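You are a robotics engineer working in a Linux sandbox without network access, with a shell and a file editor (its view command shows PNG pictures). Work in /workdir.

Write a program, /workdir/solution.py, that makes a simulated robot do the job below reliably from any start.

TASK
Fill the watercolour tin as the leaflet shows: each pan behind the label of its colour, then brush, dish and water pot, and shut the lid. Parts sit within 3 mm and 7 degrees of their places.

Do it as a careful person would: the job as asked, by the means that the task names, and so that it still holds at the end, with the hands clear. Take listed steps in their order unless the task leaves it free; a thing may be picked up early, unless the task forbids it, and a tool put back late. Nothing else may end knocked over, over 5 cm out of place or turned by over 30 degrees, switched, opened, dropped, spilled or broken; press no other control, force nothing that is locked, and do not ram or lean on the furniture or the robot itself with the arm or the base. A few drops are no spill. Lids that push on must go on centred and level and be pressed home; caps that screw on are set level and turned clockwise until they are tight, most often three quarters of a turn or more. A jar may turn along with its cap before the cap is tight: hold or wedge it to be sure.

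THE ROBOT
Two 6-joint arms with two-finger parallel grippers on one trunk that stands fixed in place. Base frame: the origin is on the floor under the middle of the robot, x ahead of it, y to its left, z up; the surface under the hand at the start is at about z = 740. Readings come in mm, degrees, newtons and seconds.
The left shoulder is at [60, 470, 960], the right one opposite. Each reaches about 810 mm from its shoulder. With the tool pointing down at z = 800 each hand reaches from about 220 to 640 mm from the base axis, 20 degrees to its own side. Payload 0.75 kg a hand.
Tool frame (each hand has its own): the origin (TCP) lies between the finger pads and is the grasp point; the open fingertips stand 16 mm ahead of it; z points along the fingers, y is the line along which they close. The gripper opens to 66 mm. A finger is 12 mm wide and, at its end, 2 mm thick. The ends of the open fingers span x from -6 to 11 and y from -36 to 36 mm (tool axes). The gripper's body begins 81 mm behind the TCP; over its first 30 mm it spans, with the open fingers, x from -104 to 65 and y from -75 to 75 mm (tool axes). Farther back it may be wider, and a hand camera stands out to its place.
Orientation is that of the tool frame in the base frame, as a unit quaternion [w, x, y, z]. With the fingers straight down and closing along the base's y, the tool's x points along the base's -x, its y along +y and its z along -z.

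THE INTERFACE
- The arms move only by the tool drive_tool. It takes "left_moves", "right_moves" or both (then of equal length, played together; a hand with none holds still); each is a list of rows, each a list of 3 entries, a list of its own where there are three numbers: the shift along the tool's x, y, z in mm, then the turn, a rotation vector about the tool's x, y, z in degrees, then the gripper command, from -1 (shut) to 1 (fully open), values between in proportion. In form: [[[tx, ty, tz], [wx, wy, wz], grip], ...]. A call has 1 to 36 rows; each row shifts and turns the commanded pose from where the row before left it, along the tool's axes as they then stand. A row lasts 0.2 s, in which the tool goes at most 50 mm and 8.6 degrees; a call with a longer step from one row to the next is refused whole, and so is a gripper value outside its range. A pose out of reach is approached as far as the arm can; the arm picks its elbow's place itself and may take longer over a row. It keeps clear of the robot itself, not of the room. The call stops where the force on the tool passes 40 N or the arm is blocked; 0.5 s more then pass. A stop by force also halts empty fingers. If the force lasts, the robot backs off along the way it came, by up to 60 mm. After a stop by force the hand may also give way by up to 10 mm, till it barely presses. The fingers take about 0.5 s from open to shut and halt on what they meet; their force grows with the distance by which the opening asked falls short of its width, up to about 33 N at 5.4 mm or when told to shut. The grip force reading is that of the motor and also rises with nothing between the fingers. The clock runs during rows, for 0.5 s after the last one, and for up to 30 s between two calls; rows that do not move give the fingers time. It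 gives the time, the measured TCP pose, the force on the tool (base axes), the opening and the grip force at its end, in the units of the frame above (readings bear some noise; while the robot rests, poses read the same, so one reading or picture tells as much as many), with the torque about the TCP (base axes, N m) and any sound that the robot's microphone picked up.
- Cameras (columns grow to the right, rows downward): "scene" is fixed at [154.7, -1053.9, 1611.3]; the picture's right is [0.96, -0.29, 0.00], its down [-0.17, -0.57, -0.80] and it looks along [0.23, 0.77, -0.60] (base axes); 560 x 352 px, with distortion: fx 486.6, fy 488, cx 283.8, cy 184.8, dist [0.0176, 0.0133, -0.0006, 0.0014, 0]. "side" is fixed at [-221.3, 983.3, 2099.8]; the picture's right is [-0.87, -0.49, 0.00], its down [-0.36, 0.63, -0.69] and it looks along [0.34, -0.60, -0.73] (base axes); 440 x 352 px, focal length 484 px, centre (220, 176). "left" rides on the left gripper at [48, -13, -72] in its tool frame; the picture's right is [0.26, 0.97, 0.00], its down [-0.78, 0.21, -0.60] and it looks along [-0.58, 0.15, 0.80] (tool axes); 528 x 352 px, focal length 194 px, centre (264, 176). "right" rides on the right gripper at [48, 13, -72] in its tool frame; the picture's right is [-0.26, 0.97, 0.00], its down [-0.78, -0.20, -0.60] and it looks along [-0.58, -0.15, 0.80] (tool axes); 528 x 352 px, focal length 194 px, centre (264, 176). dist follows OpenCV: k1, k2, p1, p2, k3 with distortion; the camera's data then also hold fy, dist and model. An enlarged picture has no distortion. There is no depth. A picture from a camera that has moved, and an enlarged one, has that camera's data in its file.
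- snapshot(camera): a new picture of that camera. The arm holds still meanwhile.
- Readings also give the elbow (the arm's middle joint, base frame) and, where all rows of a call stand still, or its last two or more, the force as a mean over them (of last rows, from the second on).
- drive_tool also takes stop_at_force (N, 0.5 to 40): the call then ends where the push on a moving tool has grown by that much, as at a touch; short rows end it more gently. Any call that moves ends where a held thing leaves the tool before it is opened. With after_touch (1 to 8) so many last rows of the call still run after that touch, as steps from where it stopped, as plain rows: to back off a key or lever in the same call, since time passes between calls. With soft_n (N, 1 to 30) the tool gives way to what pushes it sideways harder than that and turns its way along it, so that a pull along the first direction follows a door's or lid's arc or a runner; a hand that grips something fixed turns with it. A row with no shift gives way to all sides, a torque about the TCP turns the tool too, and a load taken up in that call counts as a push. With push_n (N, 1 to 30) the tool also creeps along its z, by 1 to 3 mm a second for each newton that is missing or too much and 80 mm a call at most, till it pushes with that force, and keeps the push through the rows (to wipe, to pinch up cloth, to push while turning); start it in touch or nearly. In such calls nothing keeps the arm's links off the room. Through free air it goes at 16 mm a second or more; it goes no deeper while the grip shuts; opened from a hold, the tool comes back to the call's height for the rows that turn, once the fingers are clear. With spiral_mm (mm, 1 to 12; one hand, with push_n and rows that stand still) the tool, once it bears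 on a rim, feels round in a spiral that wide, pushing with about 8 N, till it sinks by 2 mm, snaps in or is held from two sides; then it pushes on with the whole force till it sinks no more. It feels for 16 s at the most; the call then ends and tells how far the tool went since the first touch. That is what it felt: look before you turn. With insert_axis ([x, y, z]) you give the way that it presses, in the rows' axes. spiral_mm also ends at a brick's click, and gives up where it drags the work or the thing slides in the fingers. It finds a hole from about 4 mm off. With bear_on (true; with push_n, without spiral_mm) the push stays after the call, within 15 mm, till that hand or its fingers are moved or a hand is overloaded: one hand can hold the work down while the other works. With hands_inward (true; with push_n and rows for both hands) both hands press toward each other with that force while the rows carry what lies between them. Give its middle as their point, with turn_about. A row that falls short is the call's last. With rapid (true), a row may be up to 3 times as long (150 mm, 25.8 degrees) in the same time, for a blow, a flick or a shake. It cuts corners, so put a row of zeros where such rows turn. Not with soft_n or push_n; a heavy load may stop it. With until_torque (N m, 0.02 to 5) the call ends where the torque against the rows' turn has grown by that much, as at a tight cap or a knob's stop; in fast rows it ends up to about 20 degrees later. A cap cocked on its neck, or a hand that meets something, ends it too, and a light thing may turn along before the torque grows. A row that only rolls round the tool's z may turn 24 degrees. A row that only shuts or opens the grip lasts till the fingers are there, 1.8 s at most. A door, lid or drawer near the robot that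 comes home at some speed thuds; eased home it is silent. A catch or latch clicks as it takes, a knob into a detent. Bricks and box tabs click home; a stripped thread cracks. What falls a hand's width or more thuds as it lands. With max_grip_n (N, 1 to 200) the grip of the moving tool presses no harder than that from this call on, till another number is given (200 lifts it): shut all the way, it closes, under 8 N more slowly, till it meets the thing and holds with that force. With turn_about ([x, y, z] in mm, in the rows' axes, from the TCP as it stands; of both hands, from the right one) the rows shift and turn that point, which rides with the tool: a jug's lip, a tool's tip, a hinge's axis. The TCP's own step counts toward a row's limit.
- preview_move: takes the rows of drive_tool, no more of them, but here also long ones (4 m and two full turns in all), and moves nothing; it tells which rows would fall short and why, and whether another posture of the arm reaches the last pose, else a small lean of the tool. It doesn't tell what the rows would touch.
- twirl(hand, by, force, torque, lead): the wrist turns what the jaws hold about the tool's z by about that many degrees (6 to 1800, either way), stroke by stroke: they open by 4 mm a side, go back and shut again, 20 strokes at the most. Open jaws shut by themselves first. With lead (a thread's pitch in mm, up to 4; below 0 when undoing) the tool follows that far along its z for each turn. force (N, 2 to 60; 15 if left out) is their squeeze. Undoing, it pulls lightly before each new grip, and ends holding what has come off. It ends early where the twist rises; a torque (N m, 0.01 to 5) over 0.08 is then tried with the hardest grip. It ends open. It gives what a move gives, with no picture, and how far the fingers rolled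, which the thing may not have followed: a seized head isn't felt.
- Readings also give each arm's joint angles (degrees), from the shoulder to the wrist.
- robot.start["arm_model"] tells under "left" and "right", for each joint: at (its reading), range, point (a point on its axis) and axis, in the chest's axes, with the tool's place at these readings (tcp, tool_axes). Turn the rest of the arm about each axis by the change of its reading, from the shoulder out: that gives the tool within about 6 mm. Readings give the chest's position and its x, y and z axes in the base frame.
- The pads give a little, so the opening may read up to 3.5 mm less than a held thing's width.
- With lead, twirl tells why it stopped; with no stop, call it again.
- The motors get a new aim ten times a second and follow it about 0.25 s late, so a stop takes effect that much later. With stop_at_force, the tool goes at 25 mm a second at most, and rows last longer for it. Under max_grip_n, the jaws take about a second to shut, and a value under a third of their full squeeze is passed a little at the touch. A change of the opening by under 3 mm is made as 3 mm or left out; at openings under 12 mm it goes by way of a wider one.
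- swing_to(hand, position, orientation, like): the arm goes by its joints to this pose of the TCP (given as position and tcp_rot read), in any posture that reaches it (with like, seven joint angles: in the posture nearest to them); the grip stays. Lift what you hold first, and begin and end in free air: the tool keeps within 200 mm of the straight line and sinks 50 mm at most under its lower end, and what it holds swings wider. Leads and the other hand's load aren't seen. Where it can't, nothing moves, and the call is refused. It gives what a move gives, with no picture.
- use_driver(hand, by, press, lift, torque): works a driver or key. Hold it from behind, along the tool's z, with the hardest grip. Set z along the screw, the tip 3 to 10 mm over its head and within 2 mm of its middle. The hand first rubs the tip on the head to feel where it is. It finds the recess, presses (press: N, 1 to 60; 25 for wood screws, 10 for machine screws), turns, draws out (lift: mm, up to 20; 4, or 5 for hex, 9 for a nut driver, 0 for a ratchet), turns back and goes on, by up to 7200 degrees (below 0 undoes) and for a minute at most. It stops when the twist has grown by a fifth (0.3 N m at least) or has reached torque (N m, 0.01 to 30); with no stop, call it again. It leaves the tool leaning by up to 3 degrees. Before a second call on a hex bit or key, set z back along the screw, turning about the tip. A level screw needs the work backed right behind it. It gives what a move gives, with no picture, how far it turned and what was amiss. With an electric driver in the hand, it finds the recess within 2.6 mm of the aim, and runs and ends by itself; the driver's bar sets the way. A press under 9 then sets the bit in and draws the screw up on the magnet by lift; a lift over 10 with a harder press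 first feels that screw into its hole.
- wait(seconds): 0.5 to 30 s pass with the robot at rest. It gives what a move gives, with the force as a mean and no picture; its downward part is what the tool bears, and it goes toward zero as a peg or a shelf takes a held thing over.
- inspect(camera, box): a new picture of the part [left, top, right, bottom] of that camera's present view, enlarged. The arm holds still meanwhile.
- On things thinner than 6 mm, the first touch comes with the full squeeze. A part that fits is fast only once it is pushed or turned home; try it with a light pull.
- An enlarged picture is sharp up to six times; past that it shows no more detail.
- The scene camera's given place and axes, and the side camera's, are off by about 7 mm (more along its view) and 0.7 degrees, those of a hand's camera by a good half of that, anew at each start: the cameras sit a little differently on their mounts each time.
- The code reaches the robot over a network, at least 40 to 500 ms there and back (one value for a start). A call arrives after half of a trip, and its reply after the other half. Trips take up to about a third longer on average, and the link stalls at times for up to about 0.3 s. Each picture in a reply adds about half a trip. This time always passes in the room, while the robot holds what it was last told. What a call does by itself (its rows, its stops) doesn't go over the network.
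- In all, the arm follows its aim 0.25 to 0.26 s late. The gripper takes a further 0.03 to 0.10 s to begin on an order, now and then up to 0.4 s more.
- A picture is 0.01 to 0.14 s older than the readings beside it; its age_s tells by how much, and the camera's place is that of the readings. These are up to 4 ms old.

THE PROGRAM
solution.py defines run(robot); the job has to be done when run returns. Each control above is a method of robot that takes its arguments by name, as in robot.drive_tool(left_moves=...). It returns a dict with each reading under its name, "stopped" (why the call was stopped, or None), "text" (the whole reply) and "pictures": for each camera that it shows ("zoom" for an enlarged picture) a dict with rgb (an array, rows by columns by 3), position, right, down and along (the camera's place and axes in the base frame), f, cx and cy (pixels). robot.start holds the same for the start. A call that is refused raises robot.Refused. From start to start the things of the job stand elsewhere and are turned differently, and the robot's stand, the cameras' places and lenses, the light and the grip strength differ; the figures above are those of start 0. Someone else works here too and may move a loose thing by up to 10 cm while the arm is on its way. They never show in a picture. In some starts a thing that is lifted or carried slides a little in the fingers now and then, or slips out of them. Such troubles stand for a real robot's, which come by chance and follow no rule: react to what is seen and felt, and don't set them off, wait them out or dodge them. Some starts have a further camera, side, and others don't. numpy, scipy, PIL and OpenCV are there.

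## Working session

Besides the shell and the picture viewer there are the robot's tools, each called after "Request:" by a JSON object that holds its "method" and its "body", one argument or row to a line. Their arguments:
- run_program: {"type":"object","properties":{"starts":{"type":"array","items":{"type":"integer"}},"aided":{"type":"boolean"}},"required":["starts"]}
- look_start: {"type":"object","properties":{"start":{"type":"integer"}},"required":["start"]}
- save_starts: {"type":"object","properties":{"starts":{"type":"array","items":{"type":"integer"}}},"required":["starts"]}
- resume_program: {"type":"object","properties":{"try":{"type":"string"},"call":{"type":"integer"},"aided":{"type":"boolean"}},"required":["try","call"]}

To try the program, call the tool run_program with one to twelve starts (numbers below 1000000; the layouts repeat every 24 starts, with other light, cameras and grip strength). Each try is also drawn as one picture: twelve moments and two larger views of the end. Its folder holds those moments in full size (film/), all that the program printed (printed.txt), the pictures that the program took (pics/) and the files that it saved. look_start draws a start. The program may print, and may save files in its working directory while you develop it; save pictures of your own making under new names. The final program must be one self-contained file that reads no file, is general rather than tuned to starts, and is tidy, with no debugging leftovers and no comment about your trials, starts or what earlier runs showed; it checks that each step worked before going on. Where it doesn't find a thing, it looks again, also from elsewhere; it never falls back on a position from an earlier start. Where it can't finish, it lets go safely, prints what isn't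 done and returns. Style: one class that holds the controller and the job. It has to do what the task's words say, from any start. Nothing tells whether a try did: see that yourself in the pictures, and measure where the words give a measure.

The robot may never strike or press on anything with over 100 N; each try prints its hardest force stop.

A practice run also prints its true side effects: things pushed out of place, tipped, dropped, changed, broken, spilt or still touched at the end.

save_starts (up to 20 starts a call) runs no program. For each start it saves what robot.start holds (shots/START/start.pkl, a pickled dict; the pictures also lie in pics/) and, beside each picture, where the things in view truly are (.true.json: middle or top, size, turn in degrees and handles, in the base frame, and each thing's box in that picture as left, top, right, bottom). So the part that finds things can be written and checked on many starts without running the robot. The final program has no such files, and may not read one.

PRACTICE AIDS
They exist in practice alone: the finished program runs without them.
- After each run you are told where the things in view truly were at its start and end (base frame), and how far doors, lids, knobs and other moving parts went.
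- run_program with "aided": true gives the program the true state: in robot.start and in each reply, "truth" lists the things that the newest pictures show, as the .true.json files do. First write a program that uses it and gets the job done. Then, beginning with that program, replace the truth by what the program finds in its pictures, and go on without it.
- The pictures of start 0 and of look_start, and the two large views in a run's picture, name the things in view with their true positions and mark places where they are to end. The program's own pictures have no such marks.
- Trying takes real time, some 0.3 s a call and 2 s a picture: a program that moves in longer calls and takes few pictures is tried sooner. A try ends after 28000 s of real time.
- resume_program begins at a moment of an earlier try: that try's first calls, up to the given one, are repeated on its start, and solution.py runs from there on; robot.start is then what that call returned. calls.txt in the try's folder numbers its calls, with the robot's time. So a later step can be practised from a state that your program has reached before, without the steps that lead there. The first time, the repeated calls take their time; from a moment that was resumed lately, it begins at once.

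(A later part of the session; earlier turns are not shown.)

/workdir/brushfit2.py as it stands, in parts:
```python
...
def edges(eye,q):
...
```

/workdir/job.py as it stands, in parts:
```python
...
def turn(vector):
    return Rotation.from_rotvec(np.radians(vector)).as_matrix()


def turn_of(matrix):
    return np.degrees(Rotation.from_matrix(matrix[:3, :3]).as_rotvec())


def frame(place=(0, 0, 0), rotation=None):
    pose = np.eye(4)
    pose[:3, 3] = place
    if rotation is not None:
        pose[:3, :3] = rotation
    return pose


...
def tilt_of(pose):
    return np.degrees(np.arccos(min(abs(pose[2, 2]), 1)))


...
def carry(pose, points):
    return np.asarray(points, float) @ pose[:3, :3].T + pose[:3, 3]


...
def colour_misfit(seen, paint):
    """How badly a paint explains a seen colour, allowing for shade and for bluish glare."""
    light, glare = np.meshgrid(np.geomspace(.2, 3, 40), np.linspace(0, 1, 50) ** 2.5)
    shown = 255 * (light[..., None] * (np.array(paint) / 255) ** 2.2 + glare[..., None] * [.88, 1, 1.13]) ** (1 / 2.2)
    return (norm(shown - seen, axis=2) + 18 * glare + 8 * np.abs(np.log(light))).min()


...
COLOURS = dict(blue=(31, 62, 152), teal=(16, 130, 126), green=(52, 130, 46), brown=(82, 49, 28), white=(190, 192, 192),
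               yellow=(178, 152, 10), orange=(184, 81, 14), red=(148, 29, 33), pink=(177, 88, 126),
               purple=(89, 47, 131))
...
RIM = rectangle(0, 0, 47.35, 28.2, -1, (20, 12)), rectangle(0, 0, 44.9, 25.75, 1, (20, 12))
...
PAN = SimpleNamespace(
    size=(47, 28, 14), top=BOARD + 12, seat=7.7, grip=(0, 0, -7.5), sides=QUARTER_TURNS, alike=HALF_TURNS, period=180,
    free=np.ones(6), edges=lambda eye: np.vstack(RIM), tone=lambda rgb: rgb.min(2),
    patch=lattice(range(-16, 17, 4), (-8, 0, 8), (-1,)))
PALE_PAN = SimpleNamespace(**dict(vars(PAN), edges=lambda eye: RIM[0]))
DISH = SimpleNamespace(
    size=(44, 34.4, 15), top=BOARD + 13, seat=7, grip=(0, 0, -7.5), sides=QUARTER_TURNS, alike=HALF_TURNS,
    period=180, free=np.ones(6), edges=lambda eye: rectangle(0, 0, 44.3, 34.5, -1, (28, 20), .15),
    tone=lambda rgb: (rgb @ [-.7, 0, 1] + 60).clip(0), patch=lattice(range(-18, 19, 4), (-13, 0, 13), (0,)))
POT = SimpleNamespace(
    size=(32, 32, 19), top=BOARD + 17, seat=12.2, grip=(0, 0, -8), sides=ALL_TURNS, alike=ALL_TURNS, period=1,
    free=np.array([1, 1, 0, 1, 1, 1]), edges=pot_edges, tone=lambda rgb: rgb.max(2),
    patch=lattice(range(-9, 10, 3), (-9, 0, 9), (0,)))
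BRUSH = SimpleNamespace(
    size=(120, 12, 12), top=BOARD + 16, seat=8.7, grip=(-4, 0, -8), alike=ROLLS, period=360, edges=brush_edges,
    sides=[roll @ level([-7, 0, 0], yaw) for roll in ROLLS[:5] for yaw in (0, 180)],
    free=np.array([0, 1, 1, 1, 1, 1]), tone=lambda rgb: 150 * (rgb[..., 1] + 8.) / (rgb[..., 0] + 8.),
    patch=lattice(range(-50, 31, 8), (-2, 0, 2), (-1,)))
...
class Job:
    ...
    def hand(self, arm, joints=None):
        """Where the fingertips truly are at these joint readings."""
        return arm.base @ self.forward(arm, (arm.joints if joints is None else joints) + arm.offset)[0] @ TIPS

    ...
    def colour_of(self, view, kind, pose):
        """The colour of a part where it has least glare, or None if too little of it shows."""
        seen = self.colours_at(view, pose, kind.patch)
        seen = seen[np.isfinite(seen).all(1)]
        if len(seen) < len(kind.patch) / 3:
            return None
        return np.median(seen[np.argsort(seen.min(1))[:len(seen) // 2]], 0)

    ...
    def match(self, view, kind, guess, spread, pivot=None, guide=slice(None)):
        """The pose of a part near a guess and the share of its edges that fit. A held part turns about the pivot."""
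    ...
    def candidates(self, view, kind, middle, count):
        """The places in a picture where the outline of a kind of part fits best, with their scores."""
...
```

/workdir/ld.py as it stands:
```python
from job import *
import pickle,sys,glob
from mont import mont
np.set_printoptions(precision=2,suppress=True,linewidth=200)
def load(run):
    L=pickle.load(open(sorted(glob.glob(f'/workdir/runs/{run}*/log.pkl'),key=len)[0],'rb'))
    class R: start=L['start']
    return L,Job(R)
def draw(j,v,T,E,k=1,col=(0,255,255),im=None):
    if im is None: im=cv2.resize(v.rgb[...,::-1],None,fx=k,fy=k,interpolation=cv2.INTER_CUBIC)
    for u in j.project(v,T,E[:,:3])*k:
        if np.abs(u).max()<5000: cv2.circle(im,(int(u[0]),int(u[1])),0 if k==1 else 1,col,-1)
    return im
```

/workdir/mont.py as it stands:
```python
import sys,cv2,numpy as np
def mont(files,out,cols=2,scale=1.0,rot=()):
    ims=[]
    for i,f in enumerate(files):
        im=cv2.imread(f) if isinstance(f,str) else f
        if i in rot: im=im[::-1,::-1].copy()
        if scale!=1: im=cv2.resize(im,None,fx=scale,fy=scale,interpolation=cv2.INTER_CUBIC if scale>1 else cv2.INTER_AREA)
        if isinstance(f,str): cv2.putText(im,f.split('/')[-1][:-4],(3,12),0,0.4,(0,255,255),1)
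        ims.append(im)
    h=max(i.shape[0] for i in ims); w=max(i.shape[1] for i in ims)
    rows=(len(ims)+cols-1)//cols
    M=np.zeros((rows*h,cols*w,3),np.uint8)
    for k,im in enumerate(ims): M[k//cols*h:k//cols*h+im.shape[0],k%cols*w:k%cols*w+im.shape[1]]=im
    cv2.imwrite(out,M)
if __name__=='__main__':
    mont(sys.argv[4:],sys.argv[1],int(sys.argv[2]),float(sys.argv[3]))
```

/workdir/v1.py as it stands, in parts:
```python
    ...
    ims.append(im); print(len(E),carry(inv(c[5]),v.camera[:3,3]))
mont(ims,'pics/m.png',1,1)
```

```bash
cd /workdir; for s in 72 79 80 81; do echo == $s; grep -m1 -B9 -A4 TROUBLE runs/042_start$s/trace.txt | cut -c1-200; done; grep -c "see_hold" runs/042_start*/trace.txt
```

```text
== 72
[165 v53 343s]   part confirm 127 0.99 0.4 [-0.8  0.  -0.9] [ 0.  -0.   0.3] z753.1
[165 v53 343s] INSTALL brown
[165 v53 343s]  plan 0 37.4 ('right', 25, 180) True 0.2s
[165 v53 343s]  plan 27 37.4 ('right', 25, 180) True 0.1s
[168 v54 354s]   part confirm 128 1.0 0.4 [-0.7 -2.3  1.3] [ 0.  -0.  -0.1] z754.4
[169 v54 359s]   ease take z764.0 [0.5 0.2 1.6] [1.1, 0.9, -0.3] 
[170 v55 359s]   part confirm 2 0.02 0.01 [-0.   0.3 -0. ] [ 0.  0. -0.] z754.4
[170 v55 359s]   part confirm 28 0.22 0.13 [-23.3 -26.5   0.2] [-0.   0.  -0.6] z754.2
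[170 v55 359s]   part confirm 36 0.28 0.13 [-19.1 -23.9   2.6] [-2.5  1.9 -2.7] z756.9
[170 v55 359s] TROUBLE it is not where it was 39.8
[172 v55 363s] INSTALL brown
[175 v56 373s] scan white:375,303,87/2 yellow:373,220,87/6 orange:497,212,87/6 red:311,223,87/8 pink:437,217,90/5 purple:319,-299,174/3 brush:515,-280,-96/3 dish:421,-233,84/4 pot:414,-303,0/3
[177 v57 381s] scan brown:303,-71,111/5 white:385,81,108/4 yellow:373,220,87/6 orange:497,212,87/6 red:311,223,87/8 pink:437,217,90/5 purple:319,-299,174/3 brush:515,-280,-96/3 dish:421,-233,84/4 pot:
[177 v57 381s]  plan 0 37.5 ('right', 25, 180) True 0.1s
== 79
[177 v55 320s]   tin verify OK 447 0.92 0.32 [ 0.1  0.  -0.7] [-0.1  0.1  0. ] z749.6 tilt0.3
[177 v55 320s]   part verify 128 1.0 0.37 [-0.5  0.6  0.1] [-0.1  0.  -0. ] z757.2
[177 v55 320s]  HOME brown [-0.5  0.6  0.1] [-0.1  0.  -0. ] TRUE [477.0, -56.0, 751.0] tilt 0 off [-0.7  1.2] dyaw 0.0 tin [482.0, -6.0] -95.0
[177 v55 320s] INSTALL white
[177 v55 320s]  plan 0 200 None False 0.1s
[177 v55 320s]  plan 29 36.7 ('left', 0, 0) False 0.1s
[180 v56 330s]   part confirm 18 0.14 0.04 [20.2  0.3  0.8] [ 0.   0.  -0.4] z761.8
[180 v56 330s]   part confirm 15 0.12 0.04 [20.6 -1.3  0.1] [-0.   0.  -0.3] z754.1
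[180 v56 330s]   part confirm 19 0.15 0.04 [20.3 -6.8  0.4] [0.1 0.  0.3] z761.4
[180 v56 330s] TROUBLE it is not where it was 39.8
[182 v56 334s] INSTALL white
[184 v57 336s] scan white:597,305,84/5 yellow:487,224,84/14 orange:612,212,84/2 red:425,231,84/5 pink:550,218,84/2 purple:456,-323,174/3 brush:631,-272,-93/1 dish:537,-228,87/3 pot:531,-312,0/2
[184 v57 336s]  plan 0 200 None False 0.1s
[184 v57 336s]  plan 29 36.8 ('left', 0, 0) False 0.1s
== 80
[154 v51 306s] scan brown:451,188,27/4 white:390,170,93/3 yellow:401,86,96/5 orange:525,96,93/6 red:338,80,96/4 pink:463,91,96/4 purple:337,-465,96/7 brush:518,-404,-84/6 dish:435,-387,141/8 pot:437,-
[156 v52 313s] scan brown:451,188,27/4 white:390,170,93/3 yellow:400,81,96/5 orange:525,97,93/5 red:338,80,96/4 pink:462,92,96/5 purple:337,-465,96/7 brush:518,-404,-84/6 dish:435,-387,141/8 pot:437,-
[159 v53 327s] scan green:330,-381,96/4 brown:451,188,27/4 white:390,170,93/3 yellow:400,81,96/5 orange:525,97,93/5 red:338,80,96/4 pink:462,92,96/5 purple:337,-465,96/7 brush:518,-404,-84/6 dish:436,
[159 v53 327s]  plan 0 2.9 ('right', 0, 180) True 0.0s
[161 v54 334s]   part confirm 128 1.0 0.4 [0.6 0.3 1.3] [ 0.  -0.  -1.1] z762.3
[162 v54 337s]   ease take z769.8 [-0.2  0.9 -0.9] [0.7, 0.7, -1.5] 
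[163 v55 337s]   part confirm 14 0.11 0.13 [-0.  -0.1  0. ] [-0.  -0.  -0.1] z762.3
[163 v55 337s]   part confirm 35 0.27 0.13 [-0.1 -2.4  0.1] [-0.  -0.  -3.4] z754.1
[163 v55 337s]   part confirm 31 0.24 0.13 [-0.  -0.4  0. ] [-0.  -0.4 -3.3] z762.3
[163 v55 337s] TROUBLE it is not where it was 39.8
[165 v55 341s] INSTALL green
[167 v56 343s] scan green:358,-393,90/6 brown:451,188,27/4 white:390,170,93/3 yellow:400,81,96/5 orange:525,97,93/5 red:338,80,96/4 pink:462,92,96/5 purple:337,-465,96/7 brush:518,-404,-84/6 dish:436,
[167 v56 343s]  plan 0 2.9 ('right', 0, 180) True 0.0s
[169 v57 350s]   part confirm 128 1.0 0.4 [-0.1  1.   1.4] [ 0.  -0.   1.6] z762.4
== 81
[128 v41 205s]   tin verify OK 372 0.97 0.34 [ 0.4 -0.2  0.2] [-0.  -0.  -0.1] z749.8 tilt0.2
[128 v41 205s]   part verify 128 1.0 0.39 [-0.4  0.5 -0. ] [0.1 0.  0. ] z757.4
[128 v41 205s]  HOME green [-0.4  0.5 -0. ] [0.1 0.  0. ] TRUE [416.0, -58.0, 751.0] tilt 0 off [0.1 0.8] dyaw 0.0 tin [417.0, -58.0] -94.0
[128 v41 205s] INSTALL brown
[128 v41 205s]  plan 0 200 None False 0.1s
[128 v41 205s]  plan 27 36.0 ('left', 0, 0) False 0.2s
[131 v42 214s]   part confirm 35 0.27 0.13 [ -0.6 -21.3   2.8] [-0.  -0.  -1.5] z763.8
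[131 v42 214s]   part confirm 39 0.3 0.13 [ -0.7 -24.9   0.5] [-0.  -0.  -1.7] z754.5
[131 v42 214s]   part confirm 40 0.31 0.13 [  0.1 -21.3   2.8] [-1.2 -0.3 -1.5] z763.8
[131 v42 214s] TROUBLE it is not where it was 39.9
[133 v42 216s] INSTALL brown
[135 v43 219s] scan brown:546,278,96/1 white:439,254,99/3 yellow:447,185,120/6 orange:575,193,102/5 red:392,159,102/4 pink:514,181,102/4 purple:392,-379,93/5 brush:575,-319,-84/4 dish:469,-269,123/1 p
[135 v43 219s]  plan 0 200 None False 0.1s
[135 v43 219s]  plan 27 36.2 ('left', 0, 0) False 0.1s
runs/042_start72/trace.txt:159
runs/042_start73/trace.txt:139
runs/042_start74/trace.txt:160
runs/042_start75/trace.txt:106
runs/042_start76/trace.txt:73
runs/042_start77/trace.txt:116
runs/042_start78/trace.txt:117
runs/042_start79/trace.txt:160
runs/042_start80/trace.txt:107
runs/042_start81/trace.txt:140
runs/042_start82/trace.txt:152
runs/042_start89/trace.txt:84
```

```bash
cd /workdir; cat > slips.py <<'E'
from ld import *
import os
for r in sys.argv[1:]:
  for d in sorted(glob.glob(f'runs/{r}_start*')):
    L,j=load(os.path.basename(d)); out=[]
    for i,v in enumerate(L['views']):
        cs=[c for c in v.calls if c[0]=='part' and c[4] is not None]
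        if not cs: continue
        h=[0,.1,.15,.15]
        k=max(range(len(cs)),key=lambda k:cs[k][5][1]-h[k]); c=cs[k]
        g=inv(c[4])@c[2]; p=inv(c[4])@c[5][0]; D=p@inv(g)
        sh=c[5][1]
        if sh-h[k]<.6: out.append(f'v{i} {v.tag.split()[0]} none {sh:.2f}')
        elif norm(D[:3,3])>1.8 or norm(turn_of(D))>2.5: out.append(f'v{i} {v.tag.split()[0]} {D[:3,3].round(1)} {turn_of(D).round(1)} {sh:.2f}')
    print(d); 
    for o in out: print('   ',o)
E
python slips.py 042 041 | cut -c1-150
```

```text
runs/042_start72
    v29 teal [-1.4  0.2  0.7] [0.1 4.7 0.1] 0.76
    v43 green none 0.59
runs/042_start73
    v21 blue none 0.49
    v23 blue none 0.66
    v29 teal none 0.48
    v31 teal none 0.73
    v42 green [ 0.5 -0.1  6.1] [-0.1  0.7 -0. ] 0.93
    v51 brown none 0.45
    v65 white none 0.57
    v87 orange none 0.67
    v89 orange none 0.74
    v91 orange none 0.70
    v93 orange [0.4 0.  2.3] [ 0.  -0.5  0. ] 0.78
    v107 pink [1.1 0.1 4.4] [ 0.   1.5 -0.1] 0.79
    v138 dish none 0.42
runs/042_start74
    v29 teal none 0.58
    v43 green [-0.8  0.2  0. ] [ 0.1  4.1 -0. ] 0.90
    v59 white none 0.75
    v104 purple [-1.9 -0.2 -0.2] [-0.1  4.3  0.1] 0.85
    v107 purple [ 1.1 -0.1  0.2] [-0.1 -4.4 -0.1] 0.98
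    v121 brush [0.1 0.  1.9] [ 0.  -0.7  0.1] 0.98
runs/042_start75
    v21 blue none 0.70
    v29 teal none 0.57
    v31 teal none 0.65
    v121 brush [-0.1  0.1 -2.1] [ 0.   0.5 -0.3] 0.99
    v132 dish none 0.49
runs/042_start76
runs/042_start77
    v65 white [ 2.4  0.1 -0.4] [0. 2. 0.] 0.76
    v87 orange none 0.74
    v89 orange [0.5 0.1 3.3] [ 0.1 -0.5 -0. ] 0.85
    v103 pink [0.  0.  2.7] [ 0.  -1.1  0. ] 0.77
    v130 brush [ 1.6 -0.  -1.8] [-0.  -0.1 -0.1] 1.00
runs/042_start78
    v110 pink [ 0.1 -0.1  3.5] [-0.  -1.3 -0. ] 0.93
    v111 pink none 0.52
    v135 brush [-0.7  0.1 -2.3] [-0.  -0.3 -0.1] 0.98
runs/042_start79
    v21 blue none 0.58
    v61 white none 0.55
    v126 brush [-0.1 -0.1 -2.4] [-0.  -0.4 -0.2] 0.89
    v132 brush [-2.3  0.1 -0.2] [-0.   1.5 -0.1] 0.93
runs/042_start80
    v82 white none 0.71
    v140 purple [-0.8 -0.1  2.9] [-0.1  4.   0. ] 0.78
runs/042_start81
    v21 blue none 0.55
    v36 green [-0.8  0.1  2.1] [ 0.  -2.2 -0. ] 0.87
    v47 brown none 0.56
    v52 brown [-1.8  0.   2.3] [0.  1.4 0. ] 0.82
    v66 white [-1.3  0.1  2.6] [ 0.  -2.2 -0. ] 0.83
    v75 yellow none 0.59
    v83 orange none 0.67
    v85 orange none 0.73
    v87 orange none 0.74
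    v89 orange [0.4 0.1 3.3] [ 0.1  0.4 -0. ] 0.80
    v110 pink [-1.3  0.1  2.4] [ 0.  -2.4 -0.1] 0.90
    v118 purple [-1.1  0.1  1.8] [ 0.  -2.5 -0. ] 0.83
    v126 brush [-0.7  0.1  1.9] [ 0.  -0.6  0.1] 0.82
    v146 pot none 0.73
    v147 pot none 0.71
    v149 pot [-0.7  0.2  1.9] [ 0.  -3.5  0. ] 0.83
runs/042_start82
    v57 brown none 0.59
    v70 white none 0.74
    v71 white none 0.66
    v85 yellow none 0.72
    v108 pink none 0.70
    v109 pink none 0.59
    v136 brush [-0.5  0.1 -1.8] [0.  0.6 0. ] 0.97
runs/042_start89
    v97 pink [0.  0.1 2.7] [ 0.  -1.7  0. ] 0.88
    v127 dish none 0.46
    v129 dish none 0.57
runs/041_start52
runs/041_start56
    v29 teal [-1.1  0.2  0. ] [ 0.   3.8 -0.1] 0.89
runs/041_start57
    v45 brown none 0.59
    v50 brown [-1.5 -0.2 -0.1] [-0.1  3.4  0.1] 0.85
    v59 white none 0.59
runs/041_start62
runs/041_start63
    v29 teal none 0.51
    v47 brown none 0.40
    v49 brown none 0.52
    v88 pink none 0.57
    v123 dish [-0.5  0.   0. ] [ 0.  -3.5 -0. ] 0.80
    v124 dish none 0.69
    v126 dish none 0.70
runs/041_start65
    v21 blue [-1.4  0.2  0.7] [0.1 2.8 0. ] 0.91
    v29 teal none 0.55
    v59 white none 0.59
    v72 yellow none 0.73
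    v73 yellow none 0.60
    v75 yellow none 0.71
    v81 orange none 0.58
    v96 pink none 0.70
    v119 brush [-0.7 -0.  -1.1] [-0.  -3.3 -0. ] 0.76
runs/041_start66
    v29 teal none 0.57
    v118 brush [-0.6  0.1 -1.9] [0.  1.6 0.1] 1.00
    v139 dish none 0.56
runs/041_start67
    v29 teal none 0.55
    v31 teal none 0.69
    v53 brown [ 0.5 -0.1  0.8] [-0.   3.1  0. ] 0.81
    v89 red none 0.60
    v126 dish none 0.66
    v127 dish none 0.61
    v129 dish [ 0.3 -0.   3. ] [-0.  -0.6  0. ] 0.81
```

```bash
cd /workdir; cat > hv.py <<'E'
from ld import *
L,j=load(sys.argv[1]); ims=[]
for i in map(int,sys.argv[2:]):
    v=L['views'][i]; cs=[c for c in v.calls if c[0]=='part' and c[4] is not None]
    h=[0,.1,.15,.15]; k=max(range(len(cs)),key=lambda k:cs[k][5][1]-h[k]); c=cs[k]
    kind=dict(PAN=PAN,DISH=DISH,POT=POT,BRUSH=BRUSH)[c[1]]
    im=v.rgb[...,::-1].copy()
    draw(j,v,c[2],kind.edges(carry(inv(c[2]),v.camera[:3,3])),im=im,col=(0,0,255))
    draw(j,v,c[5][0],kind.edges(carry(inv(c[2]),v.camera[:3,3])),im=im,col=(0,255,255))
    n=v.tag.split()[0]; t=v.truth.get(n)
    s=''
    if t: s=f"{(np.array(t['centre'])-carry(c[2],[0,0,-kind.size[2]/2])).round(0)} tilt {t['tilt']}/{tilt_of(c[2]):.0f}"
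    cv2.putText(im,f'{i} {n} {c[5][1]:.2f} {s}',(4,14),0,.5,(0,255,255)); ims.append(im)
mont(ims,'pics/m.png',3,1)
E
python hv.py 042_start73 40 42 44 86 87 89 91 93 107
```

```text
Traceback (most recent call last):
  File "/workdir/hv.py", line 5, in <module>
    h=[0,.1,.15,.15]; k=max(range(len(cs)),key=lambda k:cs[k][5][1]-h[k]); c=cs[k]
                        ~~~^^^^^^^^^^^^^^^^^^^^^^^^^^^^^^^^^^^^^^^^^^^^^^
ValueError: max() iterable argument is empty
```

View /workdir/pics/m.png

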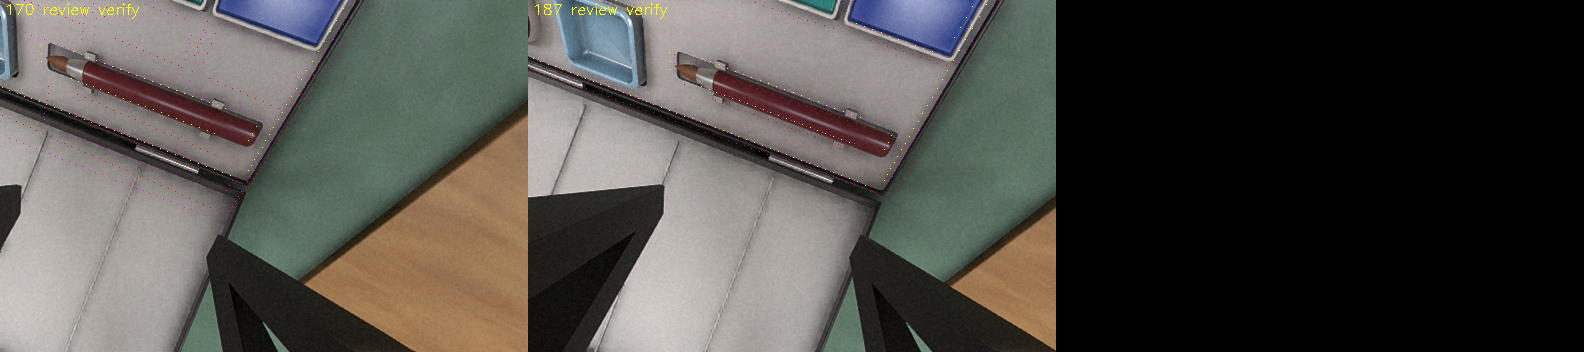

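```bash
cd /workdir; sed -i 's/^    h=\[0,.1,.15,.15\]; k=max/    if not cs: continue\n&/' hv.py; python hv.py 042_start73 38 39 40 42 44 86 87 89 91 93 107; grep -n "v3[6-9] \|v4[0-5] " runs/042_start73/trace.txt | cut -c1-220
```

```text
82:[109 v36 236s]   part see_hold 26 0.23 0.31 [ 0.1 -0.   0.1] [0. 0. 0.] z792.8
83:[109 v36 236s]   part see_hold 68 0.63 0.31 [ 0.6 -0.   0. ] [ 0. -0. -0.] z792.8
84:[109 v36 236s]   part see_hold 109 0.96 0.32 [ 0.4 -0.2  0.6] [0.1 0.4 0. ] z793.4
85:[111 v37 241s]   part see_hold 97 0.92 0.28 [-0. -0.  0.] [ 0. -0.  0.] z798.6
86:[112 v38 241s]   tin see_both OK 195 0.93 0.34 [ 0.8 -1.3 -0.2] [0.3 0.3 0.2] z750.1 tilt0.1
87:[114 v38 248s]   ease set_down z743.7 [ 0.3 -0.4  2. ] [-1.6, -4.4, 1.6] 
88:[117 v38 254s]   LETGO calls 3 rose 34.1 at [ -60.8 -114.4   -4.4] tilt 0
89:[118 v39 254s]   part confirm 128 1.0 0.4 [ 0.2 -0.3 -1.1] [0.  0.  0.1] z752.9
90:[118 v39 254s] INSTALL green
91:[118 v39 254s]  plan 0 7.2 ('right', 0, 180) True 0.1s
92:[120 v40 257s]   part confirm 128 1.0 0.4 [ 0.4  0.3 -0.3] [ 0.   0.  -0.1] z752.6
93:[121 v40 261s]   ease take z760.1 [-0.3 -0.6 -0.3] [-1.9, -3.7, -0.5] 
94:[122 v41 261s]   part confirm 128 1.0 0.4 [-0.3 -0.1  0.1] [-0. -0.  0.] z752.7
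95:[123 v41 265s]   ease take z745.2 [-0.3 -0.3 -0.4] [-4.1, -9.1, -0.4] 
96:[124 v41 266s]   lower -0.4 last 0 
97:[127 v42 270s]   part see_hold 49 0.45 0.1 [-0. -0. -0.] [ 0. -0.  0.] z778.4
98:[127 v42 270s]   part see_hold 57 0.49 0.14 [-5.5 -0.  -0. ] [0. 0. 0.] z778.5
99:[127 v42 270s]   part see_hold 103 0.93 0.31 [-0.5 -0.1 -6.2] [0.1 0.7 0. ] z772.3
100:[127 v42 270s]   part see_hold 105 0.92 0.37 [-0.4 -0.1 -6.2] [0.1 0.6 0. ] z772.2
101:[129 v43 274s]   part see_hold 80 0.74 0.24 [-0. -0. -0.] [ 0. -0. -0.] z791.0
102:[129 v43 274s]   part see_hold 80 0.74 0.24 [-0. -0. -0.] [ 0. -0. -0.] z791.0
103:[129 v43 274s]   part see_hold 78 0.71 0.26 [ 1.7 -0.1 -0.7] [ 0.   3.  -0.1] z790.3
104:[129 v43 274s]   part see_hold 81 0.72 0.36 [ 0.6 -0.1 -1.4] [ 0.  -1.9  0. ] z789.6
105:[130 v44 274s]   tin see_both OK 257 0.95 0.36 [-0.7  0.8 -0.4] [ 0.  -0.1 -0. ] z749.7 tilt0.1
106:[132 v44 280s]   ease insert z773.2 [-0.  -0.2 -0.5] [3.9, 6.1, -0.1] 
107:[133 v45 280s]   part see_hold 97 0.9 0.29 [ 0. -0. -0.] [0. 0. 0.] z774.1
```

View /workdir/pics/m.png

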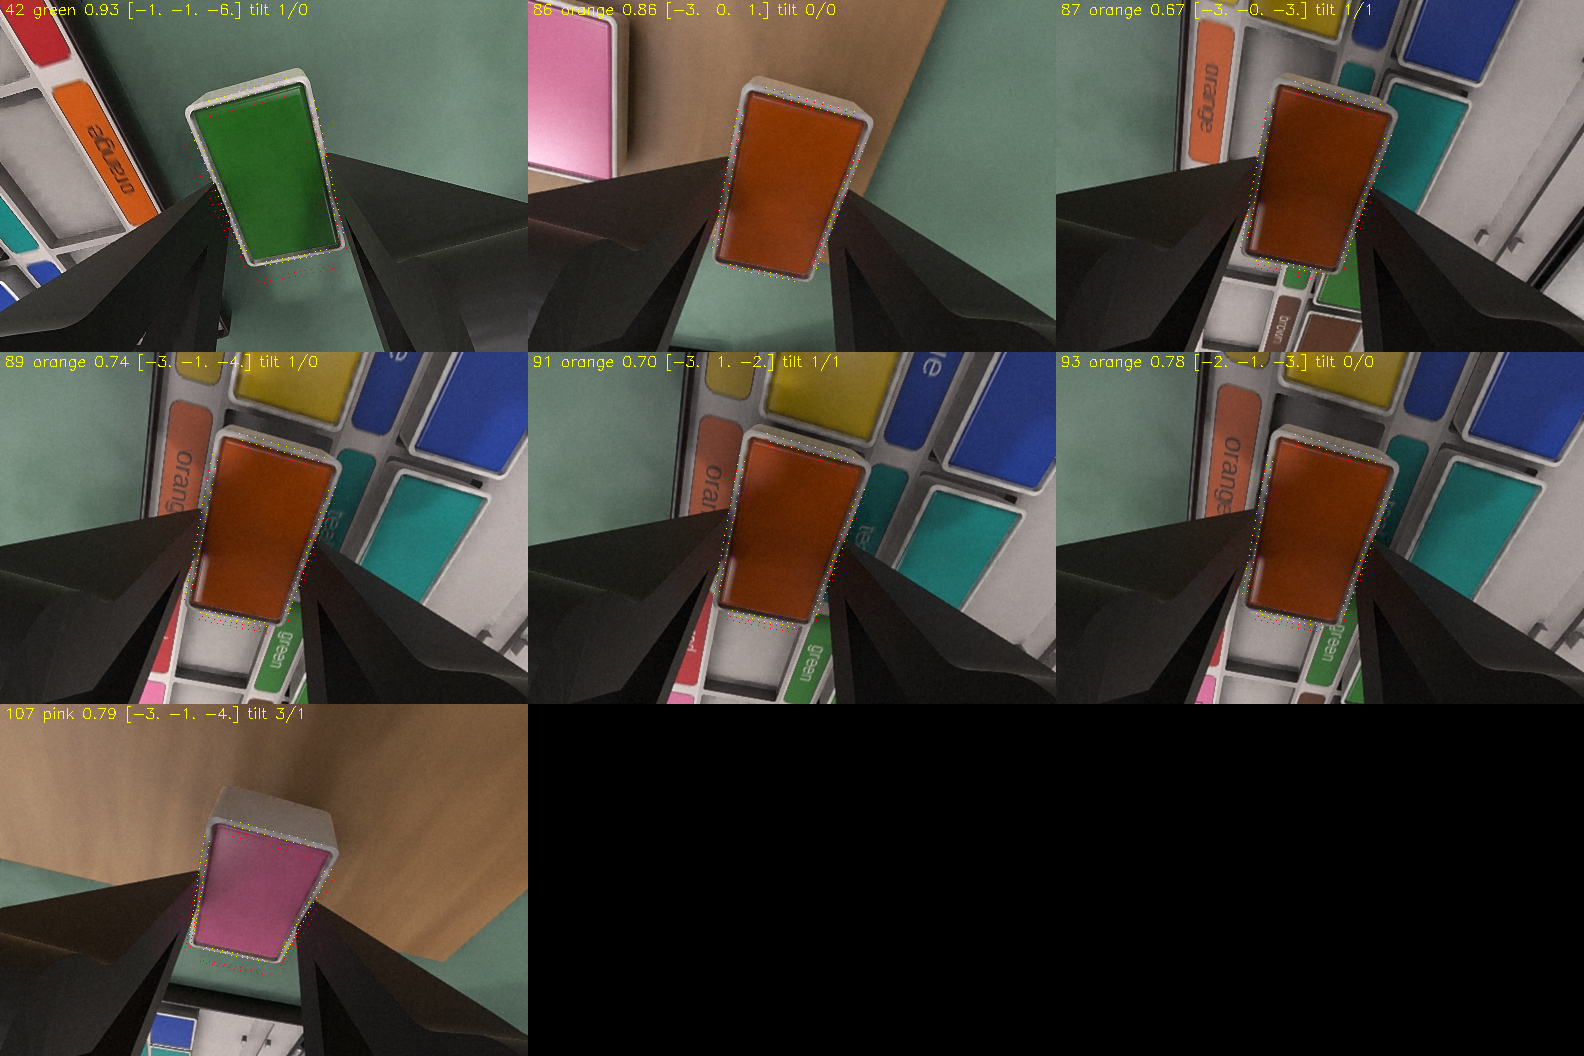

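```bash
cd /workdir; cat > slips2.py <<'E'
from ld import *
import os
KINDS=dict(PAN=PAN,DISH=DISH,POT=POT,BRUSH=BRUSH)
for r in sys.argv[1:]:
  for d in sorted(glob.glob(f'runs/{r}_start*')):
    L,j=load(os.path.basename(d)); holds=[]; base=None; new=True
    for i,v in enumerate(L['views']):
        n=v.tag.split()[0]; t=v.truth.get(n)
        cs=[c for c in v.calls if c[0]=='part']
        if not cs or not t: continue
        c=cs[0]; kind=KINDS[c[1]]
        if c[4] is None:
            if 'confirm' in v.tag: base=t['centre'][2]-carry(max(cs,key=lambda c:c[5][1])[5][0],[0,0,-kind.size[2]/2])[2]
            new=True; continue
        if new: h0=inv(c[4])@c[2]; holds.append([n,i,round(tilt_of(c[4]))]); new=False
        holds[-1].append(round(t['centre'][2]-carry(c[4]@h0,[0,0,-kind.size[2]/2])[2]-base,1))
    print(d[5:],len(holds),'; '.join(f'{h[0]} v{h[1]} t{h[2]} '+' '.join(f'{x:.0f}' for x in h[3:]) for h in holds if min(h[3:])<-2.2))
E
python slips2.py 038 041 042 | cut -c1-330
```

```text
038_start48 20 pink v114 t1 -2 -2 -3; brush v130 t0 1 -3 -0; dish v147 t0 -4 -4
038_start49 17 white v70 t0 0 -1 -5
038_start50 17 white v64 t0 0 -4 -3; yellow v72 t0 -4 -3 -2
038_start51 16 yellow v72 t0 0 -3 -3
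038_start55 19 
038_start58 22 
038_start59 16 
038_start60 17 
041_start52 18 brown v62 t0 0 -2 -2; white v76 t1 0 -3 -2; red v106 t15 0 -3 -3; pink v114 t24 -0 -2 -2
041_start56 18 
041_start57 16 brush v118 t15 -1 -2 -2
041_start62 19 
041_start63 15 
041_start65 18 blue v20 t0 -0 -2 -3
041_start66 18 
041_start67 16 pink v96 t25 0 -3 -2; dish v126 t19 -3 -3 -3
042_start72 19 
042_start73 17 blue v20 t0 0 -3 -3; green v42 t0 -8 -7 -8; orange v86 t0 0 -4 -5 -3 -4; pink v107 t20 -5 -5 -5
042_start74 17 green v36 t0 -2 -2
042_start75 16 teal v28 t0 -0 -3 -3
042_start76 18 white v76 t1 -0 -3 -2; red v106 t15 -0 -3 -2
042_start77 20 orange v86 t8 -0 -5 -5; pink v102 t0 0 -4
042_start78 19 pink v110 t0 -4 -4 -4
042_start79 19 
042_start80 19 purple v139 t1 1 -4 -3
042_start81 16 orange v82 t8 0 -4 -4 -3 -3 -4; brush v126 t14 -2 -3 -2
042_start82 21 green v36 t0 0 -3
042_start89 16 blue v20 t0 -1 -3 -2; orange v80 t8 0 -2 -2; pink v96 t0 -0 -4
```

```bash
cd /workdir; cat devrun.py; cat ed.py; cat calls.py | head -30
```

```text
import pickle, numpy as np, time
np.set_printoptions(precision=2,suppress=True,linewidth=200)
class Proxy:
    def __init__(s,robot):
        s._r=robot; s.start=robot.start; s.Refused=robot.Refused; s.log=[]; s.n=0; s.truth={}; s.last=robot.start; s._t(robot.start)
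    def _t(s,r):
        for t in r.get('truth') or []: s.truth[t['name'].replace(' refill pan','').split()[-1]]=t
    def __getattr__(s,n):
        f=getattr(s._r,n)
        def g(**kw):
            s.n+=1; r=f(**kw); s.log.append((n,kw,{k:v for k,v in r.items() if k not in('pictures','truth')})); s._t(r)
            if 'left_position' in r: s.last=r
            return r
        return g
    def save(s,**extra): pickle.dump(dict(start=s.start,log=s.log,**extra),open('log.pkl','wb'))
class Ed:
    def __init__(s,p='/workdir/job.py'): s.p=p; s.s=open(p).read()
    def rep(s,a,b):
        assert s.s.count(a)==1,(s.s.count(a),a); s.s=s.s.replace(a,b)
    def block(s,a,b,new):
        assert s.s.count(a)==1,(s.s.count(a),a); i=s.s.index(a); k=s.s.index(b,i+1); s.s=s.s[:i]+new+s.s[k:]
    def save(s): compile(s.s,s.p,'exec'); open(s.p,'w').write(s.s)
from ld import *
def calls(run,a,b,name='left'):
    L,j=load(run); i=['left','right'].index(name); arm=j.arms[i]; A=L['arms'][i]
    for k in ('base','offset','eye','lag'): setattr(arm,k,getattr(A,k))
    for n in range(a,b):
        nm,kw,r=L['log'][n-1]
        if name+'_position' not in r: print(n,nm); continue
        j.read(arm,r); h=j.hand(arm); rows=kw.get(name+'_moves',[])
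        print(n,len(rows),np.sum([x[0] for x in rows],0).round(1) if rows else nm,'tip',h[:3,3].round(1),'z',h[:3,2].round(2),'y',h[:3,1].round(2),'q',arm.joints.round(1),'F',r[name+'_contact_force'],'op',r[name+'_opening'],r['stopped'] or '')
if __name__=='__main__': calls(sys.argv[1],int(sys.argv[2]),int(sys.argv[3]),*sys.argv[4:])
```

```bash
cd /workdir; cat > slips3.py <<'E'
from ld import *
import os
from multiprocessing import Pool
KINDS=dict(PAN=PAN,DISH=DISH,POT=POT,BRUSH=BRUSH)
def go(d):
    L,j=load(os.path.basename(d)); out=[]
    for i,v in enumerate(L['views']):
        cs=[c for c in v.calls if c[0]=='part' and c[4] is not None]
        if not cs or cs[0][5][1]>=.8: continue
        c=cs[0]; kind=KINDS[c[1]]; hand=c[4]
        up=hand@frame(rotation=turn([0,np.degrees(np.arctan2(-hand[2,0],-hand[2,2])),0]))
        p,sh=j.match(v,kind,c[2],[.1,.4,.1,.3,.1,4],up)
        D=(p-c[2])[:3,3]
        out.append(f"v{i} {v.tag.split()[0]:7s} t{tilt_of(hand):.0f} up{tilt_of(up):.0f} old "+' '.join(f'{c[5][1]:.2f}' for c in cs)+f" z {sh:.2f} {D.round(1)} loose dz {(cs[-1][5][0]-c[2])[2,3]:.1f}")
    return d,out
if __name__=='__main__':
  with Pool(2) as P:
    for d,out in P.map(go,[d for r in sys.argv[1:] for d in sorted(glob.glob(f'runs/{r}*'))]):
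        print(d)
        for o in out:
            if float(o.split(' z ')[1].split()[0])>float(o.split('old ')[1].split()[0])+.08 : print('  ',o)
E
OMP_NUM_THREADS=1 python slips3.py 042_start73 042_start77 042_start81 042_start76 042_start82 041_start65 | cut -c1-150
```

```text
runs/042_start73
   v21 blue    t0 up0 old 0.00 0.00 0.48 0.49 z 0.55 [ 0.   0.  -1.5] loose dz -3.5
   v23 blue    t0 up0 old 0.00 0.31 0.66 0.65 z 0.61 [ 0.   0.  -1.6] loose dz -2.1
   v36 green   t0 up0 old 0.00 0.63 0.96 z 0.81 [0.  0.2 0.9] loose dz 0.6
   v42 green   t0 up0 old 0.45 0.49 0.93 0.92 z 0.90 [ 0.  -0.2 -6.7] loose dz -6.2
   v56 brown   t0 up0 old 0.75 0.75 1.00 z 0.89 [ 0.1 -0.1  0.3] loose dz 0.3
   v87 orange  t1 up0 old 0.00 0.38 0.66 0.67 z 0.59 [ 0.   0.1 -3.3] loose dz -3.4
   v89 orange  t1 up0 old 0.00 0.35 0.74 0.72 z 0.56 [-0.   0.1 -3.3] loose dz -3.4
   v91 orange  t1 up1 old 0.00 0.37 0.70 0.70 z 0.55 [-0.   0.1 -2.5] loose dz -2.3
   v93 orange  t1 up0 old 0.00 0.38 0.78 0.76 z 0.66 [-0.   0.1 -2.5] loose dz -2.4
   v99 red     t0 up0 old 0.49 0.80 0.92 0.77 z 0.59 [-0.   0.1 -0.5] loose dz -2.0
   v107 pink    t20 up0 old 0.00 0.32 0.79 0.79 z 0.63 [-0.   0.  -4.7] loose dz -4.5
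   v124 brush   t0 up0 old 0.69 0.68 0.83 0.84 z 0.79 [ 0.  -0.1 -1. ] loose dz -1.6
   v130 brush   t10 up10 old 0.60 0.62 0.97 z 0.96 [ 0.3 -0.  -1.5] loose dz -1.5
   v140 dish    t8 up0 old 0.56 0.62 0.75 0.62 z 0.68 [ 0.  -0.   0.5] loose dz -0.3
   v145 pot     t1 up0 old 0.71 0.71 0.94 0.94 z 0.83 [-0.1 -0.1  0.6] loose dz 0.8
runs/042_start77
   v36 green   t0 up0 old 0.70 0.67 0.89 0.90 z 0.84 [-0.1 -0.   0.5] loose dz 0.7
   v50 brown   t0 up0 old 0.69 0.83 0.92 0.80 z 0.95 [0.  0.  0.7] loose dz -0.0
   v65 white   t0 up0 old 0.55 0.56 0.76 0.74 z 0.70 [ 0.  -0.   0.8] loose dz 0.6
   v70 white   t0 up0 old 0.78 0.76 0.94 0.94 z 0.90 [ 0.  -0.   0.7] loose dz 0.7
   v87 orange  t9 up0 old 0.00 0.00 0.74 0.74 z 0.79 [ 0.   0.  -3.2] loose dz -3.3
   v89 orange  t8 up0 old 0.00 0.39 0.85 0.85 z 0.85 [-0.   0.2 -3.3] loose dz -3.4
   v103 pink    t0 up0 old 0.00 0.47 0.74 0.77 z 0.72 [ 0.   0.  -2.6] loose dz -2.8
   v116 purple  t0 up0 old 0.61 0.65 0.95 z 0.83 [ 0.  -0.2  0.5] loose dz 0.8
   v150 dish    t35 up1 old 0.00 0.83 0.86 0.85 z 0.85 [-0.  -0.   0.9] loose dz 0.8
   v160 pot     t15 up0 old 0.57 0.74 0.85 0.86 z 0.86 [-0.  -0.1  0.7] loose dz 0.9
runs/042_start81
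   v36 green   t0 up0 old 0.51 0.52 0.87 0.83 z 0.71 [-0.   0.2 -2.3] loose dz -2.2
   v52 brown   t1 up0 old 0.47 0.51 0.82 0.78 z 0.77 [-0.   0.1 -2.4] loose dz -2.4
   v83 orange  t9 up0 old 0.00 0.00 0.65 0.67 z 0.53 [ 0.  -0.  -3.1] loose dz -3.2
   v85 orange  t8 up0 old 0.00 0.00 0.73 0.73 z 0.55 [-0.  -0.1 -2.7] loose dz -3.3
   v87 orange  t8 up0 old 0.00 0.00 0.74 0.74 z 0.73 [ 0.  -0.  -3.1] loose dz -3.2
   v89 orange  t8 up0 old 0.00 0.00 0.80 0.80 z 0.75 [ 0.  -0.  -3.1] loose dz -3.3
   v146 pot     t0 up0 old 0.00 0.00 0.73 0.73 z 0.48 [ 0.   0.  -1.1] loose dz -1.9
runs/042_start76
   v20 blue    t8 up0 old 0.70 0.79 1.00 z 0.95 [ 0.  -0.   0.7] loose dz 0.5
   v34 teal    t0 up0 old 0.72 0.72 1.00 z 0.93 [-0.   0.1  0.6] loose dz 0.6
   v40 teal    t1 up0 old 0.40 0.81 0.99 z 0.86 [0.  0.2 1. ] loose dz 0.5
   v56 brown   t0 up0 old 0.00 0.56 0.98 z 0.96 [-0.  -0.1  1.4] loose dz 0.9
   v70 white   t0 up0 old 0.76 0.77 0.95 z 0.96 [0.  0.  0.5] loose dz 0.6
   v93 orange  t19 up0 old 0.00 0.41 0.89 0.77 z 0.59 [-0.   0.  -1.9] loose dz -3.4
   v130 brush   t0 up0 old 0.74 0.74 0.98 z 0.98 [0.  0.  1.6] loose dz 1.4
   v138 dish    t1 up1 old 0.55 0.88 0.94 0.94 z 0.94 [ 0.2 -0.   0.7] loose dz 0.5
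runs/042_start82
   v28 teal    t20 up0 old 0.34 0.50 0.77 0.53 z 0.51 [ 0.  -0.   1.2] loose dz -0.4
   v36 green   t0 up0 old 0.62 0.79 0.85 0.99 z 0.81 [0.  0.1 0.8] loose dz 0.2
   v56 brown   t0 up0 old 0.35 0.57 0.82 0.82 z 0.56 [ 0.  -0.1  1.1] loose dz 0.9
   v62 brown   t20 up0 old 0.66 0.83 0.93 0.70 z 0.81 [ 0.  -0.   0.6] loose dz -2.1
   v71 white   t0 up0 old 0.38 0.00 0.66 0.53 z 0.48 [ 0.  -0.   0.6] loose dz 0.9
   v85 yellow  t1 up0 old 0.55 0.66 0.67 0.72 z 0.64 [-0.  -0.1  0.6] loose dz -0.1
   v100 red     t25 up0 old 0.43 0.49 0.89 0.70 z 0.59 [0.  0.  0.4] loose dz -1.2
   v109 pink    t0 up0 old 0.00 0.00 0.59 0.59 z 0.48 [-0.   0.1 -2.6] loose dz -2.7
   v136 brush   t20 up1 old 0.00 0.61 0.97 z 0.97 [0.  0.  2.1] loose dz 1.7
   v150 dish    t1 up1 old 0.52 0.52 0.82 0.82 z 0.76 [ 0.  -0.1  0.9] loose dz 0.8
   v156 dish    t35 up0 old 0.00 0.93 z 0.81 [0.  0.  0.8] loose dz 0.5
runs/041_start65
   v72 yellow  t0 up0 old 0.52 0.58 0.73 0.65 z 0.65 [0.  0.  0.7] loose dz -2.1
   v73 yellow  t0 up0 old 0.41 0.54 0.60 0.52 z 0.58 [0.  0.  0.8] loose dz -2.3
   v75 yellow  t0 up0 old 0.40 0.41 0.71 0.70 z 0.51 [0.  0.1 0.9] loose dz -2.4
   v81 orange  t8 up0 old 0.58 0.60 0.71 0.56 z 0.66 [0.  0.1 0.3] loose dz -1.6
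   v96 pink    t0 up0 old 0.50 0.52 0.70 0.70 z 0.62 [0.  0.1 0.7] loose dz -0.5
   v97 pink    t1 up0 old 0.50 0.52 0.75 0.74 z 0.66 [0.  0.1 0.7] loose dz 0.3
   v110 purple  t0 up0 old 0.66 0.66 0.91 0.92 z 0.75 [ 0.  -0.2  0.4] loose dz 0.3
   v144 dish    t9 up0 old 0.62 0.45 0.57 0.57 z 0.73 [-0.1 -0.   0.3] loose dz -0.3
```

```bash
cd /workdir; cat > slips4.py <<'E'
from ld import *
import os
from multiprocessing import Pool
KINDS=dict(PAN=PAN,DISH=DISH,POT=POT,BRUSH=BRUSH)
def go(d):
    L,j=load(os.path.basename(d)); out=[]; new=True
    for i,v in enumerate(L['views']):
        cs=[c for c in v.calls if c[0]=='part']
        if not cs: continue
        c=cs[0]
        if c[4] is None: new=True; continue
        if not new: continue
        new=False; kind=KINDS[c[1]]; hand=c[4]
        p,sh=j.match(v,kind,c[2],[.5,3,.5,1.5,.3,1.5],hand)
        D=inv(hand)@p@inv(inv(hand)@c[2])
        if sh>.88: out.append((c[1],v.arm,tilt_of(hand),v.opening,*D[:3,3],turn_of(D)[1]))
    return out
if __name__=='__main__':
  with Pool(2) as P: R=[o for out in P.map(go,[d for r in sys.argv[1:] for d in sorted(glob.glob(f'runs/{r}*'))]) for o in out]
  for k in ('PAN','DISH','POT','BRUSH'):
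    for a in ('left','right'):
      for lo,hi in ((0,12),(12,50)):
        X=np.array([r[3:] for r in R if r[0]==k and r[1]==a and lo<=r[2]<hi])
        if len(X): print(k,a,lo,len(X),np.median(X,0),np.percentile(X,84,axis=0)[1:]-np.percentile(X,16,axis=0)[1:])
E
OMP_NUM_THREADS=1 python slips4.py 042 041
```

```text
PAN left 0 80 [26.9   0.01  0.15 -0.17 -0.11] [0.48 0.12 0.4  0.53]
PAN left 12 21 [26.8  -0.02  0.15 -0.16 -0.12] [0.43 0.11 0.53 0.34]
PAN right 0 60 [26.9   0.   -0.18 -0.14  0.07] [0.4  0.09 0.44 0.64]
PAN right 12 12 [26.95  0.03 -0.13 -0.14 -0.09] [0.57 0.09 0.43 0.37]
DISH right 0 11 [42.8  -0.07 -0.12 -0.22  0.02] [0.3  0.09 0.41 0.94]
DISH right 12 4 [42.9  -0.8  -0.11 -0.05 -0.62] [0.3  0.03 0.14 0.34]
POT right 0 13 [30.7   0.24 -0.13 -0.36 -0.34] [0.34 0.14 0.2  0.48]
POT right 12 3 [30.6  -0.01 -0.13 -0.35 -0.36] [0.14 0.03 0.04 0.06]
BRUSH left 0 9 [10.5  -0.11  0.14 -0.59  0.17] [0.63 0.06 0.4  0.54]
BRUSH left 12 3 [10.5   0.24  0.08 -1.04  0.29] [1.51 0.08 0.38 0.53]
BRUSH right 0 12 [10.6   0.07 -0.09 -0.31 -0.58] [0.32 0.05 0.57 0.92]
BRUSH right 12 2 [10.55 -0.08 -0.11 -0.36  0.38] [0.15 0.02 0.34 1.16]
```

```bash
cd /workdir; cat > v3.py <<'E'
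from ld import *
L,j=load('042_start72'); ims=[]
for i in (57,70,84,91,97,123):
    v=L['views'][i]; im=v.rgb[...,::-1].copy()
    mid=v.camera[:3,3]+v.camera[:3,:3]@np.r_[(np.array([264,176])-v.centre)/v.f,1]*1
    d=mid-v.camera[:3,3]; mid=v.camera[:3,3]+d*(749-v.camera[2,3])/d[2]
    for nm,model,count,least in (('P',PAN,14,.42),('W',PALE_PAN,20,.75)):
        for pose,score in j.candidates(v,model,mid,count):
            col=j.colour_of(v,PAN,pose) if score>least else None
            if col is not None and colour_misfit(col,COLOURS['white'])<21:
                draw(j,v,pose,RIM[0],im=im,col=(0,0,255) if nm=='P' else (0,255,255))
                p,sh=j.match(v,PAN,pose,[.3,.3,2,2,2,1])
                print(i,nm,pose[:2,3].round(),round(score,2),col.round(),round(colour_misfit(col,COLOURS['white']),1),round(sh,2))
    ims.append(im)
mont(ims,'pics/m.png',3,1)
E
python v3.py
```

```text
57 W [385.  81.] 0.93 [164. 165. 166.] 3.9 0.0
70 P [457. -78.] 0.47 [163. 164. 165.] 3.8 0.52
70 P [ 454. -108.] 0.45 [156. 147. 171.] 20.2 0.38
70 W [ 461. -120.] 0.76 [182. 182. 184.] 3.2 0.55
84 W [427. -24.] 0.77 [177. 178. 177.] 3.9 0.55
97 W [440. -66.] 0.82 [155. 154. 155.] 5.8 0.41
97 W [425. -25.] 0.79 [164. 165. 165.] 3.8 0.52
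123 W [378. 305.] 0.96 [182. 184. 182.] 3.7 0.0
```

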